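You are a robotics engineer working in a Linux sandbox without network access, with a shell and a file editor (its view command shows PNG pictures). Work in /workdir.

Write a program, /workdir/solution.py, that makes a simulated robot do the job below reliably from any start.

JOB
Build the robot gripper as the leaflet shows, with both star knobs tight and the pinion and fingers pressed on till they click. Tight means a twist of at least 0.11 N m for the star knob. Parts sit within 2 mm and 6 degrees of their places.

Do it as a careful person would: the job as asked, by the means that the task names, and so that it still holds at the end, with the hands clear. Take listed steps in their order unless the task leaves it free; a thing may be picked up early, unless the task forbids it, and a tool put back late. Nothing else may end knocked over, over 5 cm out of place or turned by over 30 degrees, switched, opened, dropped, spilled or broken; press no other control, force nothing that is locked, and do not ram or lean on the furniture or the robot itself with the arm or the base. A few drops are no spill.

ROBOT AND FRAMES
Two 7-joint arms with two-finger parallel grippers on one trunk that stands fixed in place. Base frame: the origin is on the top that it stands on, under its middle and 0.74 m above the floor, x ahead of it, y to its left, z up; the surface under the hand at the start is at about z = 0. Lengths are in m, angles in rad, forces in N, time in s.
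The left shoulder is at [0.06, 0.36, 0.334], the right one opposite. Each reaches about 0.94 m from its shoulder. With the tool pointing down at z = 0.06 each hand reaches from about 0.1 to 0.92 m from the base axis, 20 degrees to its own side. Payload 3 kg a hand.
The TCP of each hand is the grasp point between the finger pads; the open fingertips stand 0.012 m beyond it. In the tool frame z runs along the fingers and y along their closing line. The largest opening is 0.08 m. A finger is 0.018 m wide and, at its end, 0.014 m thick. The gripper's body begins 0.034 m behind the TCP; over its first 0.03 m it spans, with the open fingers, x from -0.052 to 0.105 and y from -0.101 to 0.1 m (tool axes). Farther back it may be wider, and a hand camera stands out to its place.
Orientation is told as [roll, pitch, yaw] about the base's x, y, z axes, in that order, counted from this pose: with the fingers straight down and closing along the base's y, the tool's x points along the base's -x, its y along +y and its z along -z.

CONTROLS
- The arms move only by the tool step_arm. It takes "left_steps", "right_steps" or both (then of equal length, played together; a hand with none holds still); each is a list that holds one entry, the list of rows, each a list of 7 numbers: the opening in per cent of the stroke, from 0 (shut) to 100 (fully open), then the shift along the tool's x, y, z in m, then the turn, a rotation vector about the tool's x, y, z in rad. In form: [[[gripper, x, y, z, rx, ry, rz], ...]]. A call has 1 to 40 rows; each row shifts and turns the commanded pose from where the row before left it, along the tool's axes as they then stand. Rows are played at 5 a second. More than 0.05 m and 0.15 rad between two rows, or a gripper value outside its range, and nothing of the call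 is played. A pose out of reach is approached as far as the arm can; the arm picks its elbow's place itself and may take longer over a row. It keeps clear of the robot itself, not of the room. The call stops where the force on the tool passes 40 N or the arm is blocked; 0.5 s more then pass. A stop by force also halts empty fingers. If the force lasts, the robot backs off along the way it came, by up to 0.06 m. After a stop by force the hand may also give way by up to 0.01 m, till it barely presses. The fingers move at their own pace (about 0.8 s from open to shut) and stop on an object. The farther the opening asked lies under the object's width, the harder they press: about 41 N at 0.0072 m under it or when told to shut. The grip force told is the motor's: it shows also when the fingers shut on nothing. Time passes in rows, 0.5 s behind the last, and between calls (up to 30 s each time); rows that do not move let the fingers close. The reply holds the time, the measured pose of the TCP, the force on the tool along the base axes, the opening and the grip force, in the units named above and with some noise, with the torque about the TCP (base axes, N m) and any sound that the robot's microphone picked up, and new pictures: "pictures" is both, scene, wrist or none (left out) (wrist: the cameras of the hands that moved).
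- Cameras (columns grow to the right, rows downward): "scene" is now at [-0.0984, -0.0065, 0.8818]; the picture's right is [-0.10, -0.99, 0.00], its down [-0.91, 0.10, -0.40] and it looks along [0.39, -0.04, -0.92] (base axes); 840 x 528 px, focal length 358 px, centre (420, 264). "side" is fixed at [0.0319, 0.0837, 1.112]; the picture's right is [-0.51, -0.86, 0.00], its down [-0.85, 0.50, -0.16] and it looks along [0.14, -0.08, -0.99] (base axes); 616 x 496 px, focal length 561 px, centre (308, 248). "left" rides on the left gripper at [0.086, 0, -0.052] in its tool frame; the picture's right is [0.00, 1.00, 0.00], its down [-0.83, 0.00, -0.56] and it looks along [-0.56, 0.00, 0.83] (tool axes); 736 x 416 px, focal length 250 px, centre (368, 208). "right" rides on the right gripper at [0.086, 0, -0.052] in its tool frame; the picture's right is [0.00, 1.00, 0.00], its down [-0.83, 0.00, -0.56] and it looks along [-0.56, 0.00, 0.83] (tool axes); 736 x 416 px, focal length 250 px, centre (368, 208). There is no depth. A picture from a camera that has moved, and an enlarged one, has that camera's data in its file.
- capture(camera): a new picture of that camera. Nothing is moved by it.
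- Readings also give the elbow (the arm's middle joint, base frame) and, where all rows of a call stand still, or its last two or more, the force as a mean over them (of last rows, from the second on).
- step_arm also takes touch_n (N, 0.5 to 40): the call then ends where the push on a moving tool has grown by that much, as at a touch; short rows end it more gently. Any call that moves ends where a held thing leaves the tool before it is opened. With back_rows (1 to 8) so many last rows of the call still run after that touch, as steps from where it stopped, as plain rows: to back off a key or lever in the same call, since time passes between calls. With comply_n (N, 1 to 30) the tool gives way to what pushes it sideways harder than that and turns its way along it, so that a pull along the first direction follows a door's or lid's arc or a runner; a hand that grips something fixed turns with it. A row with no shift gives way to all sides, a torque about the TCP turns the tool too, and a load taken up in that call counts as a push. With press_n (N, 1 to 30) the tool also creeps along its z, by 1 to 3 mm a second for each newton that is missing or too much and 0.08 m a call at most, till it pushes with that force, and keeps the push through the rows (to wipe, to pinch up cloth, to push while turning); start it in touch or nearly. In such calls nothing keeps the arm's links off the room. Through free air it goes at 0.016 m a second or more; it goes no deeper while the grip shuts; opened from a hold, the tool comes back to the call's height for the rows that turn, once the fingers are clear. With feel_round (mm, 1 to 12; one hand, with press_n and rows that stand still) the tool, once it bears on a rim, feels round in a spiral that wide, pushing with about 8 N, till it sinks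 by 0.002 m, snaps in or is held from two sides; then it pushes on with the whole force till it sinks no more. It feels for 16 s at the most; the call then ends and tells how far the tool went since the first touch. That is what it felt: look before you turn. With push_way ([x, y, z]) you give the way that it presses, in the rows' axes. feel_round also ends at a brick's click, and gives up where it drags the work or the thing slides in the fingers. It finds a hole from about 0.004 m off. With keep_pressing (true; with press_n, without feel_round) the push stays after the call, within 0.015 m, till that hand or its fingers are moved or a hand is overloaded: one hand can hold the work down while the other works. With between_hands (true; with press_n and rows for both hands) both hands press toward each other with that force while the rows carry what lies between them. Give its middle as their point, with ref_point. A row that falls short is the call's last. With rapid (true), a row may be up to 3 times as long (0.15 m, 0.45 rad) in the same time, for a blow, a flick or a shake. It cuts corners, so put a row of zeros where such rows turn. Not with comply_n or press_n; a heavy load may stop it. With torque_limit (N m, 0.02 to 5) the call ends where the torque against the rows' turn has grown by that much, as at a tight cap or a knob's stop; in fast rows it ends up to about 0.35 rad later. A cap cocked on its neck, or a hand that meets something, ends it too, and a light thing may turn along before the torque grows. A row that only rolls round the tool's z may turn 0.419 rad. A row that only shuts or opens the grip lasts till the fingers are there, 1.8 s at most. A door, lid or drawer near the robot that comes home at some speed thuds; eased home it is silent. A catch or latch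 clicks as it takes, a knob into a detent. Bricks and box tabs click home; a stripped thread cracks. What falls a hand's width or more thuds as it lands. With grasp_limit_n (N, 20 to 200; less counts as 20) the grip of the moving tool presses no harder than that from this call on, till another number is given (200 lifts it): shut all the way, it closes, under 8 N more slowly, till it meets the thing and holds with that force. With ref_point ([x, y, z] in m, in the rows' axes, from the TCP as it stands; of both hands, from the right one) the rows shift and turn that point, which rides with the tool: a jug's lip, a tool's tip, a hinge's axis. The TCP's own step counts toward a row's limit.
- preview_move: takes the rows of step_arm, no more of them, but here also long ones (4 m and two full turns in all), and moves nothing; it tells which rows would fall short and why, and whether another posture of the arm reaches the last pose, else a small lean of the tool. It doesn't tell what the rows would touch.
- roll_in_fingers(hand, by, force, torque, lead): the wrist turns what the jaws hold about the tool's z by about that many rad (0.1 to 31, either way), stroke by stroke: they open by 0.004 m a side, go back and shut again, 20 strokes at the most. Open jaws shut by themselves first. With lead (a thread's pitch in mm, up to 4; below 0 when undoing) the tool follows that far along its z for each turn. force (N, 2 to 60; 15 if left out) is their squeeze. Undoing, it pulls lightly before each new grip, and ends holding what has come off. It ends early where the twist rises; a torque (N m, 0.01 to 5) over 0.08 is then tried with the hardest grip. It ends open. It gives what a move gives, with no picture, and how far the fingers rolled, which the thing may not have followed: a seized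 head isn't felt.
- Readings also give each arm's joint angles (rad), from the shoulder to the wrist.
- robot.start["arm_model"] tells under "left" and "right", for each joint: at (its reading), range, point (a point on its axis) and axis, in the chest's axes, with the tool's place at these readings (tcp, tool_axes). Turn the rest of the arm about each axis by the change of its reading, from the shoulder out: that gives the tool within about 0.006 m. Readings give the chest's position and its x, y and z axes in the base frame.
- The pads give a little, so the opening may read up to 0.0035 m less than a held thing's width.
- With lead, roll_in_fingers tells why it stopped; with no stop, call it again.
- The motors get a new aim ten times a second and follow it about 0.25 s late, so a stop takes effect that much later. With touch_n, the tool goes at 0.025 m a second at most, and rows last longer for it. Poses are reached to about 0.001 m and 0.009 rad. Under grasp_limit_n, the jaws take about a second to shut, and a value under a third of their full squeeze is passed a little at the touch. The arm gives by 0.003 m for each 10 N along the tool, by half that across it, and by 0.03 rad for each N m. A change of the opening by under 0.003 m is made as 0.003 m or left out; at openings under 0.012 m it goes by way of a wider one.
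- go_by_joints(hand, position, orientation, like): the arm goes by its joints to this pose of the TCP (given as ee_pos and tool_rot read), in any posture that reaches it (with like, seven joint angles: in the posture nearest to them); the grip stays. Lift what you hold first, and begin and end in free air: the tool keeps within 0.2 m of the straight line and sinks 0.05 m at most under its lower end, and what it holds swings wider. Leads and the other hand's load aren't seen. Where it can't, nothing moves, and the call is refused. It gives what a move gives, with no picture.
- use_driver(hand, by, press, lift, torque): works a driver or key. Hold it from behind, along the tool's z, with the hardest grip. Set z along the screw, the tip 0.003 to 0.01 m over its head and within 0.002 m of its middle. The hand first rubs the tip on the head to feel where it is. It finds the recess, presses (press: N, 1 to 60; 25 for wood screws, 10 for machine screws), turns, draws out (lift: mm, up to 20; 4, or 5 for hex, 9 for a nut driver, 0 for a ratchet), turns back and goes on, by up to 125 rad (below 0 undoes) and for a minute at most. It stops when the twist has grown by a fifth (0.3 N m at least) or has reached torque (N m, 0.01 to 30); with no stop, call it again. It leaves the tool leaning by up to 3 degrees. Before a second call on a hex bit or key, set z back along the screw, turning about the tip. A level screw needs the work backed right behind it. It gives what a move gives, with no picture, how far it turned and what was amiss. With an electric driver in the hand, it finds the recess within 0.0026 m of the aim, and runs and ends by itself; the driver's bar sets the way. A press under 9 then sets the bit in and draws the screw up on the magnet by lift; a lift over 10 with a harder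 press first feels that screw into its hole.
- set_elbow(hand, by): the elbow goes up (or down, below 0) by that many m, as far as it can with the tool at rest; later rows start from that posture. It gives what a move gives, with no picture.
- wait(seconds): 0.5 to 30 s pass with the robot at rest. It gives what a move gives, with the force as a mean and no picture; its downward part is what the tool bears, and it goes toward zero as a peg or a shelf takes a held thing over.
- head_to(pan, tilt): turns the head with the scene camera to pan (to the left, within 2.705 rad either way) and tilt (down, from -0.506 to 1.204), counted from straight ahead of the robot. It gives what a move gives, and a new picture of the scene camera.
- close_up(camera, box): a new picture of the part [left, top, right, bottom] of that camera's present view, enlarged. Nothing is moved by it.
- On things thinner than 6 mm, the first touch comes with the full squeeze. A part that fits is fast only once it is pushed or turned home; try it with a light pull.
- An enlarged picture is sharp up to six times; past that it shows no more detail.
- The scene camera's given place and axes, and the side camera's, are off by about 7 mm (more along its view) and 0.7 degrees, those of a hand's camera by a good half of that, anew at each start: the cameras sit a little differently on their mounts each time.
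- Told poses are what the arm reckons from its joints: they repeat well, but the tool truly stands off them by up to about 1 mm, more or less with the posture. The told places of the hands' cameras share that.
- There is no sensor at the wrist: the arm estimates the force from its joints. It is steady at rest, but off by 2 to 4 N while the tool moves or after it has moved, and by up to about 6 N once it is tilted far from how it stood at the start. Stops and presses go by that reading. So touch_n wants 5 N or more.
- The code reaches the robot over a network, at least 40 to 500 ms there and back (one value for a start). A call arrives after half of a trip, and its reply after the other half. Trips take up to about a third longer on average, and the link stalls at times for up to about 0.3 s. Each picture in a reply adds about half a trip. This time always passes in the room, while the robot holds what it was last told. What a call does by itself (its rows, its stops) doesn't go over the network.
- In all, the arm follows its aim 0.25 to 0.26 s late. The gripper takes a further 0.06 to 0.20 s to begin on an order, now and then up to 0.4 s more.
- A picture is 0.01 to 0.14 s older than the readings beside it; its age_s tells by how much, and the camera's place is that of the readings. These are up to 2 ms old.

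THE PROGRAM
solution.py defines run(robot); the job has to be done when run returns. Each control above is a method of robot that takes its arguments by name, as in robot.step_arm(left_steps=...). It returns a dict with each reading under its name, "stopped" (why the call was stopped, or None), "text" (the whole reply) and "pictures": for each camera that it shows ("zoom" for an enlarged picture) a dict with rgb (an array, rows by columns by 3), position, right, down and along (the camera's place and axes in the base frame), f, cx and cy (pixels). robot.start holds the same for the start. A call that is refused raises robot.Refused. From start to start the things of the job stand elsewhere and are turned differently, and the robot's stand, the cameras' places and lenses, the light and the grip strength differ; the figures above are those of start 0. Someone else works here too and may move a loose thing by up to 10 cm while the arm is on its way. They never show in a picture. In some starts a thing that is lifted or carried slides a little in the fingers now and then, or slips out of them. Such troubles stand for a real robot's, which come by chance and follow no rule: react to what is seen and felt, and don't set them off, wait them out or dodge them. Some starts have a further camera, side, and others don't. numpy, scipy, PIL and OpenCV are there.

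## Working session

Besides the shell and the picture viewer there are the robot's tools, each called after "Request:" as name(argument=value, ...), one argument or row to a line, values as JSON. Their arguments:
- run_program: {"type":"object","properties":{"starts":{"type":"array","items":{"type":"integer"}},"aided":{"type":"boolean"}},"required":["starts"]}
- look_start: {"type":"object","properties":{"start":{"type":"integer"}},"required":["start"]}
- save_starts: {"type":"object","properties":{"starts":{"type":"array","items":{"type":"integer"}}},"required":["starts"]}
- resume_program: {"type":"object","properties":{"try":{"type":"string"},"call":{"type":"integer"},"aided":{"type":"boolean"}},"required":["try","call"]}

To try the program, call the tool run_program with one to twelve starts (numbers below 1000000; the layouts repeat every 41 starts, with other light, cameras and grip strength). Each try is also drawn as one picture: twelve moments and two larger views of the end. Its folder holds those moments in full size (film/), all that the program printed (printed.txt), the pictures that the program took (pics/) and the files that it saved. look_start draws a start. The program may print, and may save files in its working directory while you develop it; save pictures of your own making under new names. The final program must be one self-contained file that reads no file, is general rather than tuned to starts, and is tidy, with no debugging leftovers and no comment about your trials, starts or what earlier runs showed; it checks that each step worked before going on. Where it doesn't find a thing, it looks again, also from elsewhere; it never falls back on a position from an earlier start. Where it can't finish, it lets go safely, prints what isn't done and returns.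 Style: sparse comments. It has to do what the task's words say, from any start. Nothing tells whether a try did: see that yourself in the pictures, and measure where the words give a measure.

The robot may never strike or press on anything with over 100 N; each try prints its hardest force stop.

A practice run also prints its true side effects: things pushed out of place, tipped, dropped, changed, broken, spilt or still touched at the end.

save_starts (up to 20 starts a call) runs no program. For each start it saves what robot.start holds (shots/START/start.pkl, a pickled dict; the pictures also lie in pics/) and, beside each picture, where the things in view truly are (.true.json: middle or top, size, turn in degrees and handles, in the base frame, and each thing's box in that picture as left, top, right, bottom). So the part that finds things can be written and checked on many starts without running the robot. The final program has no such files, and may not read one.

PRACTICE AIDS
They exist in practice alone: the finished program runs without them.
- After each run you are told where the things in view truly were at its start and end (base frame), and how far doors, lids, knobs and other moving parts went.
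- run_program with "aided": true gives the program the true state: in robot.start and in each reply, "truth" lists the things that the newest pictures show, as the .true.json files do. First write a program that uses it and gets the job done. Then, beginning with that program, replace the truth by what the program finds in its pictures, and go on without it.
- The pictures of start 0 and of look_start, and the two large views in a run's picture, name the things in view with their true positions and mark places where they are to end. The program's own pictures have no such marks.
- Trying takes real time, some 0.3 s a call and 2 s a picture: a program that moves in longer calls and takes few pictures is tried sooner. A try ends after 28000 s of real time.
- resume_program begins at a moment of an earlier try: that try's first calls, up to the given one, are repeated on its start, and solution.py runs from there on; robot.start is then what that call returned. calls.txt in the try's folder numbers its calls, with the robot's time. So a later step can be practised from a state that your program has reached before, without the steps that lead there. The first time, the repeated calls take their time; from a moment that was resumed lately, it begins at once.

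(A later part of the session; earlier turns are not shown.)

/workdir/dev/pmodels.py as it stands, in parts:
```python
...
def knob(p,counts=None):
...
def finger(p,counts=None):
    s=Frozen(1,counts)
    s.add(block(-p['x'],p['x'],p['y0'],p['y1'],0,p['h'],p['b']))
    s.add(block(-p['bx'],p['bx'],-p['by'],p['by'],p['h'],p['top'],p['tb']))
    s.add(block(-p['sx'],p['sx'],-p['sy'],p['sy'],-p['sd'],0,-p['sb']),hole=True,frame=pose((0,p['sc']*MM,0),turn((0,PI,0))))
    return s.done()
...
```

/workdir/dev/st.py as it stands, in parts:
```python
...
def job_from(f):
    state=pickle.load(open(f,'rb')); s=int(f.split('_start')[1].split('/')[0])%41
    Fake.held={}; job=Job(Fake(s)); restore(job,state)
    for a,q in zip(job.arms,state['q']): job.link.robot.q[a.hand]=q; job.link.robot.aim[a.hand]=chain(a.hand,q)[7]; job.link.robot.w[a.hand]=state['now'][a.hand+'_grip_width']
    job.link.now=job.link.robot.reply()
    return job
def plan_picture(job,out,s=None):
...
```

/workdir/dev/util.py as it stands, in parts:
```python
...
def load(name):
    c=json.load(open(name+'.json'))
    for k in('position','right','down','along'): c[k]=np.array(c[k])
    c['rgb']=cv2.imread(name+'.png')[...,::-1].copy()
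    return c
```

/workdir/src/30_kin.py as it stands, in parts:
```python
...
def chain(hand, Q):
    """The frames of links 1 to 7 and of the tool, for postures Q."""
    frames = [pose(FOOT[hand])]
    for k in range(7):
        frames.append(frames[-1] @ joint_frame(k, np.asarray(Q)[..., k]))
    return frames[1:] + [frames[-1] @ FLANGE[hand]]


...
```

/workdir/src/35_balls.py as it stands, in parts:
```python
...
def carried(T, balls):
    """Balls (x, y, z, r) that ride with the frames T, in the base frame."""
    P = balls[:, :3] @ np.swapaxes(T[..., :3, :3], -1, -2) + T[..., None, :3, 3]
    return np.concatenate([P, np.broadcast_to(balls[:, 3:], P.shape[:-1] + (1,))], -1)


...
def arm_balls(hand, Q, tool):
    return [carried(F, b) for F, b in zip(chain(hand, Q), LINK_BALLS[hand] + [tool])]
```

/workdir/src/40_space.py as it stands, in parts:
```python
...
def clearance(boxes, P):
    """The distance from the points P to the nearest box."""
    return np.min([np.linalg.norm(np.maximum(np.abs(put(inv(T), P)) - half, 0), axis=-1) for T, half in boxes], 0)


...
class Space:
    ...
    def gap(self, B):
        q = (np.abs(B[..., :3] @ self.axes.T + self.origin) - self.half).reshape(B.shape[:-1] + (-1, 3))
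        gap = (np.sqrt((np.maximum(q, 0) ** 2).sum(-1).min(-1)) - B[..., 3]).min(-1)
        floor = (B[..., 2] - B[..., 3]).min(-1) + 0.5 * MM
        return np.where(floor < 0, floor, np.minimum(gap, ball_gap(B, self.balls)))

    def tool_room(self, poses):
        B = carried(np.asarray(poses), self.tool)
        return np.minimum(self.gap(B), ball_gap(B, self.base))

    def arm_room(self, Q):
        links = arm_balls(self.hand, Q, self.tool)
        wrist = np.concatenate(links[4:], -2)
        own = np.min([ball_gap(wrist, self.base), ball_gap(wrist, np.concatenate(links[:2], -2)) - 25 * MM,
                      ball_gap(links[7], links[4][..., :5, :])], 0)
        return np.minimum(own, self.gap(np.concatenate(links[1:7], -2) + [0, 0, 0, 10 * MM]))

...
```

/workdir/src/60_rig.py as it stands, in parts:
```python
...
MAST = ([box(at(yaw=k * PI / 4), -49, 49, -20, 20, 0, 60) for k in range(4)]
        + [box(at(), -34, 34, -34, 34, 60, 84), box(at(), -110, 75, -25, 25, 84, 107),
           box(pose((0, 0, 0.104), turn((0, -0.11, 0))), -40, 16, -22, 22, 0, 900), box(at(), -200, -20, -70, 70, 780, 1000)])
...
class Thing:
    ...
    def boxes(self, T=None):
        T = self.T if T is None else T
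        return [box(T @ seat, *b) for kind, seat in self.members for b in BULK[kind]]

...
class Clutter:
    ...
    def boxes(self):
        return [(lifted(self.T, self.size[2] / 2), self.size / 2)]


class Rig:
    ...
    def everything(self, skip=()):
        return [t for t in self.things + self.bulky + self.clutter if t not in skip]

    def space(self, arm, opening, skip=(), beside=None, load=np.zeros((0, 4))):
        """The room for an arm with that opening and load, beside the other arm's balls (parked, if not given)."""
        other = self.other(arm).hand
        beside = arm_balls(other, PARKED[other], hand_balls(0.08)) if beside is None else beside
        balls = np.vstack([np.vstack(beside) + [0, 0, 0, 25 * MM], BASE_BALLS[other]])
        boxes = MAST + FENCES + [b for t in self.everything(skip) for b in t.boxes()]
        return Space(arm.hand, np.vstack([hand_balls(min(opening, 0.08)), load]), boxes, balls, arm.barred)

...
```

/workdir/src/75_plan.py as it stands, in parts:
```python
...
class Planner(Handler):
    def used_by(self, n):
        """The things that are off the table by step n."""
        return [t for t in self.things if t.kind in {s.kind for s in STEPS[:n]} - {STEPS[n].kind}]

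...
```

```bash
cd /workdir && grep -n "follow\|## \|member knob\|TROUBLE\|TIGHT\|more" runs/027_start5/log.txt | sed 's/ 0\.  */ 0 /g; s/  */ /g' | cut -c1-230 | sed -n 1,135p
```

```text
1:[319 t0] ## tightening a knob
7:[325 t467] follow 0.51 [-0.2 -0.1 0 0. 0 0. ] tcp [-0.1 0.3 34.8] q7 -2.53 [-1.8 0.8 1.3] [-0.34 -0.19 0.31] 0.0264 [(0.03, 10.0), (0.064, 162.0)]
8:[325 t467] member knob 0.27 [ 0 0. 4.4 0 0. 1359.1]
16:[333 t479] follow 0.43 [-0.5 0.6 0 0. 0 -1.1] tcp [ 0.9 0.2 35.2] q7 2.11 [-0.5 -0.1 0.6] [-0.11 -0.12 0.08] 0.0273 [(0.03, 10.0), (0.063, -95.0)]
17:[333 t479] member knob 0.25 [ 0 0. 3.6 0 0. 997.2]
25:[341 t492] follow 0.45 [ 0.7 -2.5 0 0. 0 -44. ] tcp [ 0.4 1.7 34.4] q7 2.6 [-1.4 -0.3 0.8] [-0.1 0 -0.15] 0.0273 [(0.03, 7.0), (0.062, -4.0)]
26:[341 t492] member knob 0.19 [ 0 -0. 3.2 0 0. 1186.2]
34:[349 t506] follow 0.27 [-1.1 2. 0 0. 0 0.9] tcp [ 0.3 -0.2 35.6] q7 2.66 [-0.4 -1.2 0.7] [-0.05 -0.06 -0.17] 0.0273 [(0.03, 7.0), (0.062, 73.0)]
35:[349 t506] member knob 0.24 [ 0 -0. 2.4 0 0. 1565.3]
43:[357 t519] follow 0.36 [ 0.9 -0.4 0 0. 0 -32.9] tcp [-0.2 0.7 35.3] q7 2.62 [-2.7 1.2 -1.2] [-0.19 -0.38 -0.05] 0.0273 [(0.03, 5.0), (0.061, 127.0)]
44:[357 t519] member knob 0.38 [ 0 -0. 1.7 0 0. 1647.4]
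52:[365 t531] follow 0.39 [ -0.6 -0.4 0 0. 0 -13. ] tcp [ 1.5 0.5 34.6] q7 2.71 [-1.8 1.3 -0.3] [-0.12 -0.25 -0.18] 0.0273 [(0.03, 5.0), (0.061, -127.0)]
53:[365 t531] member knob 0.22 [ 0 -0. 1.3 0 0. 1612.8]
61:[373 t542] follow 0.35 [ 0.2 1. 0 0. 0 -5.8] tcp [ 0.2 -0.1 35. ] q7 2.7 [-1.2 -0.5 1.6] [-0.17 -0.07 0.12] 0.0273 [(0.03, 4.0), (0.06, -17.0)]
62:[373 t542] member knob 0.33 [ 0 -0. 0.9 0 0. 1246. ]
70:[381 t555] follow 0.11 [ -1. 2. 0 0. 0 -42.6] tcp [ 1.1 -2.2 34.8] q7 2.38 [0.4 1.8 0.9] [-0.37 0.15 -0.08] 0.0273 [(0.03, -11.0), (0.059, 72.0)]
71:[381 t555] TROUBLE Trouble('the body was lost from sight') 
79:[389 t574] follow 0.45 [-0.1 0 0. 0 0. 2. ] tcp [ 1.2 0.7 35.3] q7 -2.27 [-1.3 0.7 0.3] [-0.19 -0.01 0.01] 0.0273 [(0.03, -11.0), (0.059, 72.0)]
80:[389 t574] member knob 0.3 [ 0 -0. 0.1 0 0. 1008. ]
85:[394 t582] follow 0.47 [ 0.5 -0.1 0 0. 0 -2. ] tcp [-0.3 -0.7 18.1] q7 -2.25 [-3.7 0.8 13.2] [0.19 0.12 0.07] 0.0186 [(0.03, -11.0), (0.059, 72.0)]
87:[396 t583] follow 0.46 [ 1.3 -0.7 0 0. 0 -77.6] tcp [-0.2 -0.3 17.7] q7 -2.01 [-1.4 0.8 11. ] [-0.35 -0.02 0.08] 0.0186 [(0.03, -16.0), (0.059, 62.0)]
89:[398 t586] follow 0.45 [-0.1 0.3 0 0. 0 -9.6] tcp [-0.1 -0.4 16.9] q7 -1.79 [-3.7 -0.3 13.3] [-0.42 -0.14 0.13] 0.0183 [(0.03, -16.0), (0.059, 55.0)]
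91:[400 t588] follow 0.43 [ 0.1 -0. 0 0. 0 -2.5] tcp [-0.3 -0.1 16.2] q7 -1.56 [-0.2 1.8 15.8] [-0.04 0.21 0.48] 0.0183 [(0.03, -17.0), (0.059, 48.0)]
93:[402 t590] follow 0.42 [ -0.2 -0.6 0 0. 0 -117.1] tcp [-0.6 0.3 15.5] q7 -1.34 [-2.4 1.3 13.5] [-0.31 0.07 0.26] 0.0183 [(0.03, -23.0), (0.059, 42.0)]
95:[404 t592] follow 0.38 [ -0.5 -0.3 0 0. 0 -177.6] tcp [-0.5 0.3 15.1] q7 -1.11 [-4.1 0.4 12.6] [-0.2 -0.18 0.34] 0.0186 [(0.03, -33.0), (0.059, 30.0)]
96:[405 t592] TIGHT [('gripper b', 0.03, -33.0), ('star knob', 0.059, 30.0)] 0.0186
99:[408 t596] follow 0.34 [ -0.1 0.1 0 0. 0 -82.1] tcp [-0.1 0.2 15. ] q7 -1.0 [-2.2 -0.5 14.2] [-0.11 -0.22 0.33] 0.0186 [(0.03, -38.0), (0.059, 25.0)]
100:[415 t604] more 15 [('gripper b', 0.03, -38.0), ('star knob', 0.059, 24.0)] 0.0186 15.0 0.2 0.01
103:[418 t607] follow 0.39 [ 0.1 -0.6 0 0. 0 -118.1] tcp [-0.2 0.6 14.9] q7 -0.88 [-3.4 3. 16.3] [-0.04 0.09 0.18] 0.0186 [(0.03, -45.0), (0.059, 18.0)]
104:[425 t614] more 15 [('gripper b', 0.03, -45.0), ('star knob', 0.059, 17.0)] 0.0186 14.9 0.06 0.01
107:[428 t617] follow 0.35 [ 0.1 0.2 0 0. 0 -7.9] tcp [ 0.3 0.5 13.6] q7 -0.77 [-2.4 2.1 20.7] [-0.18 -0.1 0.12] 0.0186 [(0.03, -45.0), (0.059, 17.0)]
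108:[435 t624] more 24 [('gripper b', 0.03, -45.0), ('star knob', 0.059, 17.0)] 0.0186 13.6 0.02 0.01
111:[438 t627] follow 0.37 [ 0.5 0.5 0 0. 0 -9. ] tcp [ 0.3 0.1 13.2] q7 -0.66 [-2. -0.5 20.4] [-0.27 -0.27 0.51] 0.0183 [(0.03, -46.0), (0.059, 16.0)]
112:[445 t635] more 24 [('gripper b', 0.03, -46.0), ('star knob', 0.059, 16.0)] 0.0183 13.2 0.39 0.02
118:[450 t639] member knob 0.61 [ 1.1 -0.1 -1.1 0 0. 557.9]
119:[450 t639] ## fitting a knob
141:[469 t672] member knob 0.59 [ -1.3 -0.2 2.7 0 0. 2051.5]
142:[469 t672] ## tightening a knob
151:[478 t692] follow 0.48 [0.2 0.1 0 0. 0 0.3] tcp [-0.3 -0.6 35.4] q7 -2.4 [ 0 -0.5 2.1] [0.07 0.13 0.22] 0.0273 [(0.03, -46.0), (0.064, 41.0), (0.059, 15.0)]
152:[478 t692] member knob 0.45 [ 0 0. 4.1 0 0. 2072.4]
160:[486 t703] follow 0.46 [ 0.4 0.2 0 0. 0 -12.6] tcp [-0.5 -0.2 34.7] q7 2.12 [ 1.5 -0.8 -1.5] [ 0.23 0.27 -0.1 ] 0.0273 [(0.03, -47.0), (0.063, 109.0), (0.059, 15.0)]
161:[486 t703] member knob 0.4 [ -0. 0 3.4 0 0. 2257.3]
169:[494 t716] follow 0.5 [ 0.1 -0.6 0 0. 0 0.8] tcp [-0. 0.1 35.4] q7 2.66 [ 1.3 -0.9 -1.3] [ 0.13 0.23 -0.15] 0.027 [(0.03, -47.0), (0.062, -166.0), (0.059, 15.0)]
170:[494 t716] member knob 0.45 [ -0. -0. 2.9 0 0. 2678.9]
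175:[499 t721] follow 0.5 [ 0.1 0.3 0 0. 0 -3.9] tcp [-1.1 0.4 20.8] q7 2.65 [-3.3 -8.1 15.9] [ 0.06 0.1 -0.08] 0.018 [(0.03, -47.0), (0.062, -166.0), (0.059, 14.0)]
179:[503 t725] follow 0.5 [-0.1 0.4 0 0. 0 -0.2] tcp [-1. -0.6 33.1] q7 2.66 [ 1.3 -1.6 0.1] [-0.01 0.13 -0.23] 0.0273 [(0.03, -47.0), (0.062, -166.0), (0.059, 14.0)]
180:[503 t725] member knob 0.45 [ -0. -0. 2.9 0 0. 2669.4]
185:[508 t731] follow 0.51 [-0.2 0.2 0 0. 0 -5.8] tcp [-0.6 0.3 21. ] q7 2.67 [-3.3 -6.1 14.1] [-0.01 0.11 -0.08] 0.0183 [(0.03, -48.0), (0.062, -166.0), (0.06, 14.0)]
189:[512 t734] follow 0.53 [0.1 0.1 0 0. 0 2.2] tcp [-0.6 -0.4 33.3] q7 2.68 [ 0.7 1. -0.2] [ 0.11 0.01 -0.14] 0.0273 [(0.03, -48.0), (0.062, -166.0), (0.059, 14.0)]
190:[512 t734] member knob 0.48 [ -0. 0 2.9 0 0. 2669.5]
195:[517 t740] follow 0.49 [-0.1 -0.2 0 0. 0 -1.3] tcp [-0.5 0.1 21.1] q7 2.68 [-1.7 -6. 14.5] [0.11 0.3 0.03] 0.0183 [(0.03, -48.0), (0.062, -166.0), (0.059, 14.0)]
199:[521 t743] follow 0.53 [ 0 -0. 0 0. 0 1.6] tcp [-0.6 -0.4 33.6] q7 2.69 [ 2.4 -1. -1.1] [ 0.24 0.13 -0.07] 0.0273 [(0.03, -48.0), (0.062, -166.0), (0.059, 14.0)]
200:[521 t743] member knob 0.51 [ -0. 0 2.9 0 0. 2665. ]
205:[526 t749] follow 0.47 [-0. 0.2 0 0. 0 -9.4] tcp [-0.2 0 21.7] q7 2.69 [-1.7 -7.2 15.3] [0.12 0.13 0.01] 0.0183 [(0.03, -48.0), (0.062, -166.0), (0.06, 14.0)]
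209:[530 t752] follow 0.51 [-0.5 -0.5 0 0. 0 -0.8] tcp [ 0.6 -0.6 33.3] q7 2.71 [-0.1 -2.5 -1.1] [ 0.3 0.05 -0.14] 0.0273 [(0.03, -48.0), (0.062, -166.0), (0.059, 14.0)]
210:[530 t752] member knob 0.47 [ -0. 0 2.9 0 0. 2679.1]
216:[533 t756] TROUBLE Trouble("the jaws don't get round the knob") 
226:[543 t772] follow 0.44 [-0.2 0.3 0 0. 0 -0.5] tcp [-0.4 -0.2 35.3] q7 -2.35 [ 0.3 -1.6 -0.2] [ 0.16 0.17 -0.06] 0.027 [(0.03, -49.0), (0.062, -167.0), (0.059, 13.0)]
227:[543 t772] member knob 0.64 [ -0. 0 2.6 0 0. 2650.5]
235:[551 t784] follow 0.47 [ 0.7 -0.3 0 0. 0 1.5] tcp [-0.6 0.2 34.8] q7 2.17 [ 1.3 -2.3 -2.1] [ 0.28 0.15 -0.11] 0.0276 [(0.03, -49.0), (0.062, -71.0), (0.059, 13.0)]
236:[551 t784] member knob 0.3 [ -0. 0 2.2 -0. -0. -3122.1]
244:[559 t796] follow 0.54 [ 0.1 -0.2 0 0. 0 1.2] tcp [ 0.2 -0.1 34.4] q7 2.61 [ 1.1 -1.4 -0.4] [ 0.3 0.01 -0.12] 0.0273 [(0.03, -49.0), (0.061, 27.0), (0.059, 13.0)]
245:[559 t796] member knob 0.37 [ -0. 0 1.4 0 0. 2830.4]
251:[562 t800] TROUBLE Trouble("the jaws don't get round the knob") 
261:[572 t816] follow 0.43 [-0.1 0.1 0 0. 0 -0.8] tcp [-0. -0.2 35.1] q7 -2.35 [-0.7 -2.3 0.7] [ 0.19 -0.1 0.04] 0.027 [(0.03, -49.0), (0.061, 27.0), (0.059, 13.0)]
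262:[572 t816] member knob 0.66 [ -0. 0 1.4 0 0. 2893.2]
270:[580 t828] follow 0.46 [ 0.8 -0.2 0 0. 0 -1.8] tcp [-0.5 0.4 34.3] q7 2.17 [ 0.9 -1.7 -1.1] [ 0.08 -0.03 -0.15] 0.0276 [(0.03, -49.0), (0.061, 108.0), (0.059, 13.0)]
271:[580 t828] member knob 0.35 [ -0. 0 1. -0. -0. -3078.9]
279:[588 t840] follow 0.47 [-0.1 -0.2 0 0. 0 -4.4] tcp [ 0.2 0.1 35.5] q7 2.61 [-0.5 -3.8 0.4] [ 0.56 0 -0.13] 0.027 [(0.03, -49.0), (0.06, -157.0), (0.059, 13.0)]
280:[588 t840] member knob 0.41 [ -0. 0 0.2 0 0. 2777.8]
285:[593 t847] follow 0.5 [ 0.2 -0.1 0 0. 0 1. ] tcp [-1.7 1. 18.5] q7 2.6 [-1.9 -6.6 13.9] [ 0.45 0.02 -0.04] 0.018 [(0.03, -49.0), (0.06, -157.0), (0.059, 13.0)]
289:[597 t850] follow 0.48 [-0. 0 0. 0 0. 1.8] tcp [-1.5 0.3 34.1] q7 2.62 [-1. -2.7 -0.2] [ 0.29 -0.15 -0.24] 0.027 [(0.03, -49.0), (0.06, -157.0), (0.059, 13.0)]
290:[597 t850] member knob 0.6 [ -0. 0 0.4 0 0. 2826.7]
296:[600 t854] TROUBLE Trouble("the jaws don't get round the knob") 
306:[610 t872] follow 0.43 [-0.2 0.2 0 0. 0 -0.6] tcp [ 0.1 0.2 35.4] q7 -2.34 [ 1.8 -1.4 0 ] [0.25 0.27 0.16] 0.027 [(0.03, -49.0), (0.06, -157.0), (0.059, 13.0)]
307:[610 t872] member knob 0.62 [ -0. 0 0.3 0 0. 2823.9]
312:[615 t879] follow 0.37 [-0.1 0.1 0 0. 0 -3.2] tcp [-0. -0.2 17.5] q7 -2.08 [-2.4 -7.6 15.6] [ 0.28 0 -0.08] 0.0186 [(0.03, -49.0), (0.06, -157.0), (0.059, 13.0)]
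314:[617 t880] follow 0.33 [ 0 -0.7 0 0. 0 4. ] tcp [-0.3 0.6 17.4] q7 -1.85 [-2.3 -5.8 13. ] [ 0.25 0.14 -0.1 ] 0.0186 [(0.03, -49.0), (0.06, -172.0), (0.059, 13.0)]
316:[619 t883] follow 0.36 [-0.4 0.5 0 0. 0 -6.8] tcp [-0.2 0.3 17.3] q7 -1.61 [-2.8 -4.7 16.3] [-0.01 0.26 0.09] 0.0186 [(0.03, -49.0), (0.06, 173.0), (0.059, 13.0)]
318:[621 t885] follow 0.41 [-0.4 0.5 0 0. 0 -3.2] tcp [ 0 0.1 17.2] q7 -1.38 [-1.1 -3.9 13.3] [ 0.23 0.17 -0.03] 0.0186 [(0.03, -50.0), (0.06, 158.0), (0.059, 12.0)]
320:[623 t887] follow 0.41 [-0. 0.2 0 0. 0 -5.5] tcp [-0. 0.1 17.2] q7 -1.16 [-0.8 -4.8 14.2] [0.08 0.23 0.06] 0.0186 [(0.03, -50.0), (0.06, 143.0), (0.059, 12.0)]
322:[625 t889] follow 0.39 [-0.3 0.3 0 0. 0 1.8] tcp [ 0.3 -0. 17.2] q7 -0.92 [-2.9 -6.2 18.5] [0.12 0.09 0 ] 0.0186 [(0.03, -50.0), (0.06, 128.0), (0.059, 12.0)]
324:[627 t892] follow 0.45 [ 0 -0.3 0 0. 0 1.8] tcp [ 0.3 0.4 17.1] q7 -0.69 [ 0.2 -2.2 13.4] [ 0.14 -0.07 0.17] 0.0186 [(0.03, -50.0), (0.06, 113.0), (0.059, 12.0)]
326:[629 t894] follow 0.48 [ 0.2 0.1 0 0. 0 -2.2] tcp [ 0 0.3 17. ] q7 -0.46 [ 0.1 -2.3 14.4] [ 0.12 0.16 -0.12] 0.0186 [(0.03, -50.0), (0.06, 98.0), (0.059, 12.0)]
328:[631 t896] follow 0.54 [-0.1 -0. 0 0. 0 1.5] tcp [ 0.3 0.4 16.9] q7 -0.23 [-0.2 -2.8 16.3] [ 0.17 -0.03 0.13] 0.0186 [(0.03, -50.0), (0.06, 83.0), (0.059, 12.0)]
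330:[633 t898] follow 0.45 [ 0.5 0.3 0 0. 0 -2.7] tcp [-0.3 0.2 16.9] q7 0.0 [-0.3 -2.1 12.7] [ 0.2 -0.07 0.06] 0.0186 [(0.03, -50.0), (0.06, 68.0), (0.059, 12.0)]
332:[635 t900] follow 0.53 [-0.5 0.5 0 0. 0 1. ] tcp [ 0.2 -0.1 16.8] q7 0.23 [-1.4 -4.6 15.3] [ 0.34 0.03 -0.03] 0.0186 [(0.03, -50.0), (0.06, 53.0), (0.059, 12.0)]
334:[637 t903] follow 0.51 [ 1. -0.3 0 0. 0 0.4] tcp [-0.7 0.2 16.7] q7 0.47 [-2.3 -3.3 16.6] [ 0.2 -0.25 0.03] 0.0186 [(0.03, -50.0), (0.06, 38.0), (0.059, 12.0)]
336:[639 t905] follow 0.51 [-0.6 0.4 0 0. 0 0.1] tcp [-0. 0.1 16.9] q7 0.7 [-0.8 -1.7 13.7] [0.39 0 0.03] 0.0186 [(0.03, -50.0), (0.059, 23.0), (0.059, 12.0)]
338:[641 t907] follow 0.48 [-0. 0.1 0 0. 0 0.1] tcp [ 0.2 0.1 16.8] q7 0.93 [ 0.9 -1.3 13.9] [ 0.09 -0.02 0.07] 0.0186 [(0.03, -50.0), (0.059, 8.0), (0.059, 12.0)]
340:[643 t909] follow 0.51 [ 0.3 -0.2 0 0. 0 -0.4] tcp [-0.1 0.3 16.7] q7 1.16 [-0.5 -4.1 14.2] [ 0.34 0.02 -0.03] 0.0186 [(0.03, -50.0), (0.059, -7.0), (0.059, 12.0)]
342:[645 t911] follow 0.51 [-0. 0.2 0 0. 0 -0.2] tcp [ 0 0.1 16.7] q7 1.4 [-1.3 -0.8 12.5] [-0.02 0.15 0.09] 0.0186 [(0.03, -50.0), (0.059, -21.0), (0.059, 12.0)]
344:[647 t914] follow 0.54 [ 0.3 -0.3 0 0. 0 -2.7] tcp [-0.3 0.4 16.6] q7 1.63 [-2.5 -3. 13.2] [-0.08 -0.11 0.22] 0.0186 [(0.03, -50.0), (0.059, -36.0), (0.059, 12.0)]
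346:[649 t916] follow 0.56 [ 0.1 0.3 0 0. 0 -6.4] tcp [-0.1 0.1 16.2] q7 1.86 [-2.2 -1.8 15.3] [ 0.02 -0.04 0.2 ] 0.0186 [(0.03, -50.0), (0.059, -46.0), (0.059, 12.0)]
348:[651 t918] follow 0.56 [-0.2 -0.4 0 0. 0 -4.4] tcp [ 0 0.2 14.9] q7 2.09 [ 3.3 -1.7 12.6] [0.26 0.29 0.18] 0.0186 [(0.03, -50.0), (0.059, -47.0), (0.059, 12.0)]
352:[655 t922] follow 0.56 [ 0.3 -0.9 0 0. 0 8.3] tcp [-0.2 -1.1 33.5] q7 2.12 [ 1.3 -0.3 0.4] [ 0.11 0.12 -0.22] 0.0273 [(0.03, -50.0), (0.059, -47.0), (0.059, 12.0)]
353:[655 t922] member knob 0.29 [ -0. 0 -0. 0 0. 2617.5]
358:[660 t930] follow 0.37 [ 0.7 0.1 0 0. 0 -2. ] tcp [-0.5 -0.3 18. ] q7 -1.82 [-1.4 -6.8 13.9] [0.19 0.04 0.05] 0.018 [(0.03, -50.0), (0.059, -47.0), (0.059, 12.0)]
360:[662 t932] follow 0.38 [ -0.7 0.5 0 0. 0 -53. ] tcp [-0.3 0.3 17.3] q7 -1.6 [ 3.5 -3.2 11.7] [0.19 0.41 0.24] 0.0186 [(0.03, -53.0), (0.059, -51.0), (0.059, 9.0)]
362:[664 t934] follow 0.43 [ 0.2 0.7 0 0. 0 -225.3] tcp [-0.2 0.3 17.1] q7 -1.36 [-0.9 -2. 13.6] [ 0.09 -0.06 0.33] 0.0186 [(0.03, -66.0), (0.059, -65.0), (0.059, -4.0)]
363:[665 t934] TIGHT [('gripper b', 0.03, -66.0), ('star knob', 0.059, -65.0), ('star knob', 0.059, -4.0)] 0.0186
366:[668 t938] follow 0.39 [ 0.5 -0.2 0 0. 0 -84.8] tcp [-0.5 0.5 16.9] q7 -1.25 [ 1.8 -2.6 10.9] [ 0.26 -0.02 0.2 ] 0.0183 [(0.03, -71.0), (0.059, -70.0), (0.059, -9.0)]
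367:[675 t946] more 15 [('gripper b', 0.03, -71.0), ('star knob', 0.059, -70.0), ('star knob', 0.059, -9.0)] 0.0183 16.9 0.11 0.01
370:[678 t948] follow 0.37 [-0.2 -0.2 0 0. 0 -6.3] tcp [-0.1 0.6 16.2] q7 -1.13 [ 0.2 -2.1 13.1] [0.11 0.26 0.23] 0.0186 [(0.03, -71.0), (0.059, -71.0), (0.059, -9.0)]
371:[685 t956] more 15 [('gripper b', 0.03, -72.0), ('star knob', 0.059, -71.0), ('star knob', 0.059, -9.0)] 0.0186 16.2 0.13 0.02
374:[688 t959] follow 0.41 [-0.1 0.5 0 0. 0 -6.9] tcp [-0.2 0.5 14.7] q7 -1.01 [-1.6 -6.2 23.5] [0.09 0.12 0.06] 0.0186 [(0.03, -72.0), (0.059, -71.0), (0.06, -10.0)]
375:[695 t966] more 24 [('gripper b', 0.03, -72.0), ('star knob', 0.059, -71.0), ('star knob', 0.059, -10.0)] 0.0186 14.7 0.14 0.02
378:[698 t969] follow 0.41 [ -0.8 0.7 0 0. 0 -24.1] tcp [ 0.2 0.1 14. ] q7 -0.9 [ 0.5 -4.6 21.7] [0.01 0.14 0.26] 0.0183 [(0.03, -73.0), (0.059, -72.0), (0.059, -11.0)]
379:[705 t977] more 24 [('gripper b', 0.03, -73.0), ('star knob', 0.059, -73.0), ('star knob', 0.06, -11.0)] 0.0183 14.0 0.04 0.0
385:[710 t981] member knob 0.55 [ -1. -0.7 -1.7 0 0. 2626.5]
```

```bash
cd /workdir && cat dev/st.py | head -50; ls runs/027_start5/*.state; sed -n 165,176p runs/027_start5/log.txt | cut -c1-250
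```

```text
from diag import *
src=open('/workdir/dev/hooks.py').read()
exec(src[src.index('def restore'):src.index('STATE = None')])
def job_from(f):
    state=pickle.load(open(f,'rb')); s=int(f.split('_start')[1].split('/')[0])%41
    Fake.held={}; job=Job(Fake(s)); restore(job,state)
    for a,q in zip(job.arms,state['q']): job.link.robot.q[a.hand]=q; job.link.robot.aim[a.hand]=chain(a.hand,q)[7]; job.link.robot.w[a.hand]=state['now'][a.hand+'_grip_width']
    job.link.now=job.link.robot.reply()
    return job
def plan_picture(job,out,s=None):
    k=900; im=np.full((int(0.9*k),int(1.6*k),3),255,np.uint8)
    px=lambda P: np.c_[(0.75-P[:,1])*k,(0.75-P[:,0])*k].astype(np.int32)
    def poly(boxes,col,name=None):
        for T,h in boxes:
            C=put(T,np.array(list(itertools.product(*[(-a,a) for a in h]))))
            cv2.polylines(im,[cv2.convexHull(px(C))],True,col,1)
        if name: cv2.putText(im,name,tuple(px(C[:1])[0].tolist()),0,0.4,col,1)
    poly(MAST,(0,0,0))
    for h in HANDS:
        for b in BASE_BALLS[h]: cv2.circle(im,tuple(px(b[None,:3])[0].tolist()),int(b[3]*k),(150,150,150),1)
    for t in job.everything(): poly(t.boxes(),(0,0,255) if t.kind=='clutter' else (255,0,0) if t in job.bulky else (0,130,0),t.kind+(f"{t.size[2]*1000:.0f}" if t.kind=='clutter' else f"{t.merit:.1f}" if getattr(t,'merit',1)<1 else ''))
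    cv2.imwrite(out,im)
def explain(job,kind):
    for t in job.loose(kind):
        for a in job.arms:
            print(kind,np.round(t.middle,3),a.hand,[why(job,a,t,lifted(G,max(MM-pad_height(G,g.width),0)),g.width) for g in FITS[kind].grips for k in range(0,SPINS.get(kind,1),max(SPINS.get(kind,1)//6,1)) for G in [t.T@at(yaw=2*PI*k/SPINS.get(kind,1))@g.T]])
            from collections import Counter
            print('   regrips',Counter(why(job,a,t,lifted(G,max(MM-pad_height(G,g.width),0)),g.width) for g in regrips(kind,t.T) for k in range(SPINS.get(kind,1) if kind=='cover' else 1) for G in [t.T@at(yaw=PI*k)@g.T]).most_common(8))
if __name__=='__main__':
    job=job_from(sys.argv[1]); plan_picture(job,sys.argv[3] if len(sys.argv)>3 else '/workdir/v/p.png'); explain(job,sys.argv[2])
runs/027_start5/c0319_knob.state
runs/027_start5/c0381_trouble.state
runs/027_start5/c0450_knob.state
runs/027_start5/c0469_knob.state
runs/027_start5/c0533_trouble.state
runs/027_start5/c0562_trouble.state
runs/027_start5/c0600_trouble.state
[490 t711]    rows 1 miss [-0.1  0.5 -1.8  9.   0.   6.2] F [-1.4 -1.6  1.6] w 0.018
[491 t714]    rows 12 miss [-0.3 -0.1 -1.3 -0.   2.   8. ] F [-1.4 -2.3  1.7] w 0.018
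[492 t715]    rows 2 miss [-0.3 -0.  -0.  -0.   2.   8. ] F [-0.5 -1.2 -1.8] w 0.027
[493 t716]    rows 1 miss [-0.7  0.  -0.4 -0.   2.   8. ] F [ 1.3 -0.9 -1.3] w 0.027
[494 t716]   follow 0.5 [ 0.1 -0.6  0.   0.   0.   0.8] tcp [-0.   0.1 35.4] q7 2.66 [ 1.3 -0.9 -1.3] [ 0.13  0.23 -0.15] 0.027 [(0.03, -47.0), (0.062, -166.0), (0.059, 15.0)]
[494 t716]   member knob 0.45 [  -0.    -0.     2.9    0.     0.  2678.9]
[495 t717]    rows 1 miss [ 0.2 -0.1  0.  -0.   0.  -6.2] F [ 1.3 -0.7 -1.7] w 0.027
[496 t719]    rows 5 miss [ 0.3 -0.3  0.4  2.  -0.  -4.2] F [ 1.1 -2.5 -0.3] w 0.027
[497 t720]    rows 2 miss [ 0.3 -0.1  0.1  0.   2.  -4.2] F [ 1.1 -2.4 -0.1] w 0.018
[498 t721]    rows 5 miss [ 0.6  0.2  0.1  3.   2.  -3.2] F [-3.3 -8.1 15.9] w 0.018
[499 t721]   follow 0.5 [ 0.1  0.3  0.   0.   0.  -3.9] tcp [-1.1  0.4 20.8] q7 2.65 [-3.3 -8.1 15.9] [ 0.06  0.1  -0.08] 0.018 [(0.03, -47.0), (0.062, -166.0), (0.059, 14.0)]
[500 t723]    rows 1 miss [ 0.6  0.2  0.   2.   2.  -5.2] F [-0.9 -4.4  5.4] w 0.0183
```

```bash
cd /workdir/dev && cat > t38.py <<'EOF'
from st import *
for f in sys.argv[1:]:
    job=job_from(f); plan_picture(job,'/workdir/v/p.png')
    for arm in job.arms:
        print(arm.hand, np.round(arm.q,2), np.round(arm.T[:3,3],3))
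    arm=min(job.arms,key=lambda a:a.T[2,3])
    sp=job.space(arm,0.027,job.used_by(9))
    Q=arm.q+np.linspace(-5.4,0,19)[:,None]*np.eye(7)[6]
    T=chain(arm.hand,Q)[7]; B=carried(T,sp.tool)
    print('arm',np.round(sp.arm_room(Q)*1000)); print('tool',np.round(sp.tool_room(T)*1000))
    for t in job.everything(job.used_by(9)):
        d=(clearance(t.boxes(),B[...,:3])-B[...,3]).min(1)
        if d.min()<0.02: print(t.kind,np.round(d*1000))
EOF
python t38.py ../runs/027_start5/c0533_trouble.state ../runs/027_start5/c0600_trouble.state
```

```text
left [ 0.71 -0.45 -0.   -2.35 -0.    1.4  -0.8 ] [0.293 0.557 0.384]
right [ 1.94  0.97 -0.99 -1.81  1.    2.17  2.86] [0.365 0.195 0.085]
arm [-34. -34. -34. -34. -34. -34. -34. -34. -34. -34. -34. -34. -34. -34. -34. -34. -34. -34. -34.]
tool [57. 59. 61. 61. 59. 57. 56. 55. 55. 55. 56. 58. 60. 62. 60. 58. 56. 55. 55.]
left [ 0.71 -0.45 -0.   -2.35 -0.    1.4  -0.8 ] [0.293 0.556 0.384]
right [ 1.93  0.97 -0.99 -1.81  1.    2.18  2.85] [0.368 0.195 0.085]
arm [-35. -35. -35. -35. -35. -35. -35. -35. -35. -35. -35. -35. -35. -35. -35. -35. -35. -35. -35.]
tool [58. 60. 63. 62. 60. 58. 56. 56. 56. 56. 57. 59. 61. 63. 61. 59. 57. 56. 56.]
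```

```bash
cd /workdir && grep -n "swing" runs/027_start5/log.txt | cut -c1-150 | tail -22; cd dev; cat > t39.py <<'EOF'
from st import *
import glob
for f in sorted(glob.glob('../runs/027_start5/*.state')+glob.glob('../runs/025_start9/*.state')+glob.glob('../runs/024_start25/*knob.state')+glob.glob('../runs/024_start25/*finger.state')):
    st=pickle.load(open(f,'rb')); print(f[8:], [np.round(q,2) for q in st['q']])
job=job_from('../runs/027_start5/c0533_trouble.state'); arm=job.arms[1]
sp=job.space(arm,0.027,job.used_by(9))
links=arm_balls(arm.hand,arm.q,sp.tool)
for k in range(1,7): print(k, round(float(sp.gap(links[k]+[0,0,0,0.01]))*1000), np.round(clearance(MAST,links[k][:,:3])-links[k][:,3],3))
EOF
python t39.py
```

```text
2:[320 t460]    swing left [-0.02  0.22 -0.53 -2.49  0.23  2.6  -0.14] miss 0.023 0.3 
3:[321 t464]    swing left [-0.69  0.15  0.11 -2.5  -0.04  2.65 -2.55] miss 0.059 0.4 
74:[384 t565]    swing left [-0.06  0.03 -0.52 -2.5   0.02  2.52 -2.5 ] miss 0.13 0.2 
75:[385 t567]    swing left [-0.49  0.15 -0.08 -2.51  0.02  2.66 -2.5 ] miss 0.008 0.2 
120:[451 t643]    swing left [-0.69  0.31 -0.67 -2.52  0.48  2.72  0.95] miss 0.016 0.4 
127:[458 t656]    swing left [-0.39 -0.14 -0.12 -2.9  -0.05  2.76 -2.55] miss 0.011 0.4 
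144:[471 t681]    swing left [ 0.7  -0.45  0.   -2.35  0.    1.4  -0.8 ] miss 0.009 0.5 
145:[472 t682]    swing right [-0.26 -0.22  0.24 -2.34  0.22  1.49  0.96] miss 0.005 0.7 
146:[473 t686]    swing right [ 0.29  0.16  0.25 -2.11  0.01  1.95 -0.74] miss 0.068 0.8 
147:[474 t688]    swing right [ 0.83  0.54  0.25 -1.89 -0.19  2.41 -2.45] miss 0.048 0.8 
221:[538 t765]    swing right [ 1.    0.1   0.   -2.3   0.    2.4   0.23] miss 0.024 0.4 
222:[539 t769]    swing right [ 0.8   0.54  0.29 -1.89 -0.22  2.4  -2.4 ] miss 0.063 0.4 
256:[567 t808]    swing right [ 1.    0.1   0.   -2.3   0.    2.4   0.23] miss 0.007 0.4 
257:[568 t813]    swing right [ 0.8   0.54  0.28 -1.89 -0.21  2.4  -2.4 ] miss 0.043 0.2 
301:[605 t860]    swing right [ 1.61  0.6  -0.88 -1.57  0.94  1.9   2.81] miss 0.059 0.7 
302:[606 t868]    swing right [ 0.81  0.54  0.26 -1.89 -0.2   2.4  -2.4 ] miss 0.055 0.9 
386:[711 t983]    swing right [ 0.93  0.42  0.15 -1.88 -0.08  2.3  -0.9 ] miss 0.018 0.6 
387:[712 t986]    swing right [ 0.12 -0.02  0.07 -2.12 -0.03  1.85 -0.05] miss 0.091 0.7 
388:[713 t989]    swing right [-0.7  -0.45  0.   -2.35  0.    1.4   0.8 ] miss 0.025 0.8 
024_start25/c0297_knob.state [array([ 0.67, -0.45,  0.02, -2.35,  0.01,  1.4 , -0.81]), array([ 0.78,  0.41,  0.18, -2.08, -0.12,  2.49, -0.27])]
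024_start25/c0317_knob.state [array([ 0.67, -0.45,  0.02, -2.35,  0.01,  1.4 , -0.81]), array([ 1.68,  0.48, -0.83, -2.14,  0.54,  2.41,  2.19])]
024_start25/c0415_knob.state [array([-0.  ,  0.17, -0.64, -2.49,  0.21,  2.62, -0.96]), array([-0.68, -0.45, -0.02, -2.35, -0.  ,  1.4 ,  0.81])]
024_start25/c0436_knob.state [array([ 1.42,  0.47, -1.74, -2.76,  0.83,  2.5 ,  2.19]), array([-0.68, -0.45, -0.02, -2.35, -0.  ,  1.4 ,  0.81])]
024_start25/c0525_finger.state [array([ 1.44,  0.36, -1.78, -2.77,  0.7 ,  2.57,  0.24]), array([-0.68, -0.45, -0.02, -2.35, -0.  ,  1.4 ,  0.81])]
024_start25/c0565_finger.state [array([-0.58,  0.03, -0.07, -2.61, -0.02,  2.64, -0.04]), array([-0.67, -0.45, -0.02, -2.35, -0.  ,  1.4 ,  0.81])]
025_start9/c0207_knob.state [array([ 0.29,  0.44, -1.35, -2.5 ,  0.72,  2.47,  2.34]), array([-0.68, -0.45, -0.02, -2.35, -0.  ,  1.4 ,  0.81])]
025_start9/c0253_trouble.state [array([ 0.1 ,  0.6 , -1.11, -2.46,  0.99,  2.5 ,  2.14]), array([-0.68, -0.45, -0.02, -2.35, -0.  ,  1.4 ,  0.81])]
025_start9/c0296_trouble.state [array([-0.77,  0.31, -0.3 , -2.52,  0.3 ,  2.81, -1.99]), array([-0.67, -0.45, -0.02, -2.35, -0.  ,  1.4 ,  0.81])]
025_start9/c0372_trouble.state [array([-0.81,  0.27, -0.28, -2.55,  0.22,  2.81, -2.31]), array([-0.67, -0.45, -0.02, -2.35, -0.  ,  1.4 ,  0.81])]
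027_start5/c0319_knob.state [array([ 0.64,  0.3 , -1.16, -2.48,  0.49,  2.55,  2.27]), array([-0.67, -0.45, -0.02, -2.35, -0.01,  1.4 ,  0.81])]
027_start5/c0381_trouble.state [array([ 0.66,  0.66, -1.12, -2.42,  1.04,  2.45,  2.38]), array([-0.67, -0.45, -0.02, -2.35, -0.01,  1.4 ,  0.81])]
027_start5/c0450_knob.state [array([ 0.04,  0.13, -0.6 , -2.5 ,  0.14,  2.61, -0.46]), array([-0.67, -0.45, -0.02, -2.35, -0.01,  1.4 ,  0.81])]
027_start5/c0469_knob.state [array([-0.14, -0.22, -0.41, -2.9 , -0.2 ,  2.69,  2.85]), array([-0.67, -0.45, -0.02, -2.35, -0.01,  1.4 ,  0.81])]
027_start5/c0533_trouble.state [array([ 0.71, -0.45, -0.  , -2.35, -0.  ,  1.4 , -0.8 ]), array([ 1.94,  0.97, -0.99, -1.81,  1.  ,  2.17,  2.86])]
027_start5/c0562_trouble.state [array([ 0.71, -0.45, -0.  , -2.35, -0.  ,  1.4 , -0.8 ]), array([ 1.93,  0.96, -0.99, -1.81,  0.99,  2.18,  2.86])]
027_start5/c0600_trouble.state [array([ 0.71, -0.45, -0.  , -2.35, -0.  ,  1.4 , -0.8 ]), array([ 1.93,  0.97, -0.99, -1.81,  1.  ,  2.18,  2.85])]
1 140 [0.284 0.302 0.238 0.194 0.15 ]
2 -34 [ 0.113  0.051  0.008 -0.024]
3 -2 [0.008 0.049 0.031 0.048]
4 4 [0.094 0.122 0.176 0.201 0.227 0.252 0.258 0.267]
5 98 [0.259 0.299 0.332 0.356]
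6 125 [0.307 0.274 0.371]
```

```bash
cd /workdir && sed -n '/^def locate/,/^def triangulate/p' src/20_fit.py && sed -n '/^def merged/,/^class View/p' src/10_shape.py | head -30
```

```text
def locate(view, shape, T0, ranges, sigma, grain=0.5 * MM, keep=3):
    fits = [refine([view], shape, T0, sigma, T) for T in sweep(view, shape, T0, ranges, grain, keep)]
    return max(fits, key=lambda f: f[1], default=(T0, 0.0))


def hand_eye(views, shape, T0):
    """A camera's error of mounting, and the pose of a thing on the table that it saw from several sides."""
    found = []
    for view in views:
        T, quality = locate(view, shape, T0, (0.016, 0.016, 0.004, 0, 0, 0.06), (0.02, 0.02, 0.006, 0.02, 0.02, 0.1),
                            grain=1.2 * MM)
        T, quality = locate(view, shape, T, (0.002, 0.002, 0.002, 0, 0, 0.01), (0.01, 0.01, 0.006, 0.02, 0.02, 0.05))
        note("  calibration view", round(quality, 2), np.round(offset(T0, T) * 1000, 1))  #DEV
        if quality > 0.45:
            found.append(Match(view, shape, T, 0.2 * MM))
    if len(found) < 3:
        return None

    def errors(x):
        return np.concatenate([m.errors(m.view.T @ inv(nudge(m.view.told, x[6:])) @ nudge(T0, x[:6])) for m in found])

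    x, sigma = np.zeros(12), [0.05, 0.05, 0, 0, 0, 0.3] + [0.005] * 3 + [0.01] * 3
    for tolerance in (0.05, 0.003, 0.001):
        x = solve(errors, np.concatenate([m.weight for m in found]) / 20, x, sigma, tolerance)
    note("  mount", np.round(x[6:] * 1000, 2), "residual", np.round(np.median(np.abs(errors(x))) * 1000, 3))  #DEV
    return (x[6:], nudge(T0, x[:6])) if np.median(np.abs(errors(x))) < 0.5 * MM else None
def merged(members):
    """One shape from several (shape, frame)."""
    whole = Shape()
    for shape, T in members:
        rows = shape.rows.copy()
        rows[:, :12] = (rows[:, :12].reshape(-1, 3) @ T[:3, :3].T).reshape(-1, 12)
        rows[:, :3] += T[:3, 3]
        rows[:, 13] += (shape.hole > 0) * len(whole.holes)
        whole.rows += list(rows)
        whole.lumps += [put(T, corners) for corners in shape.lumps]
        whole.solids += [(put(T, corners), hull @ inv(T)) for corners, hull in shape.solids]
        whole.holes += [hull @ inv(T) for hull in shape.holes]
    return whole.done()
```

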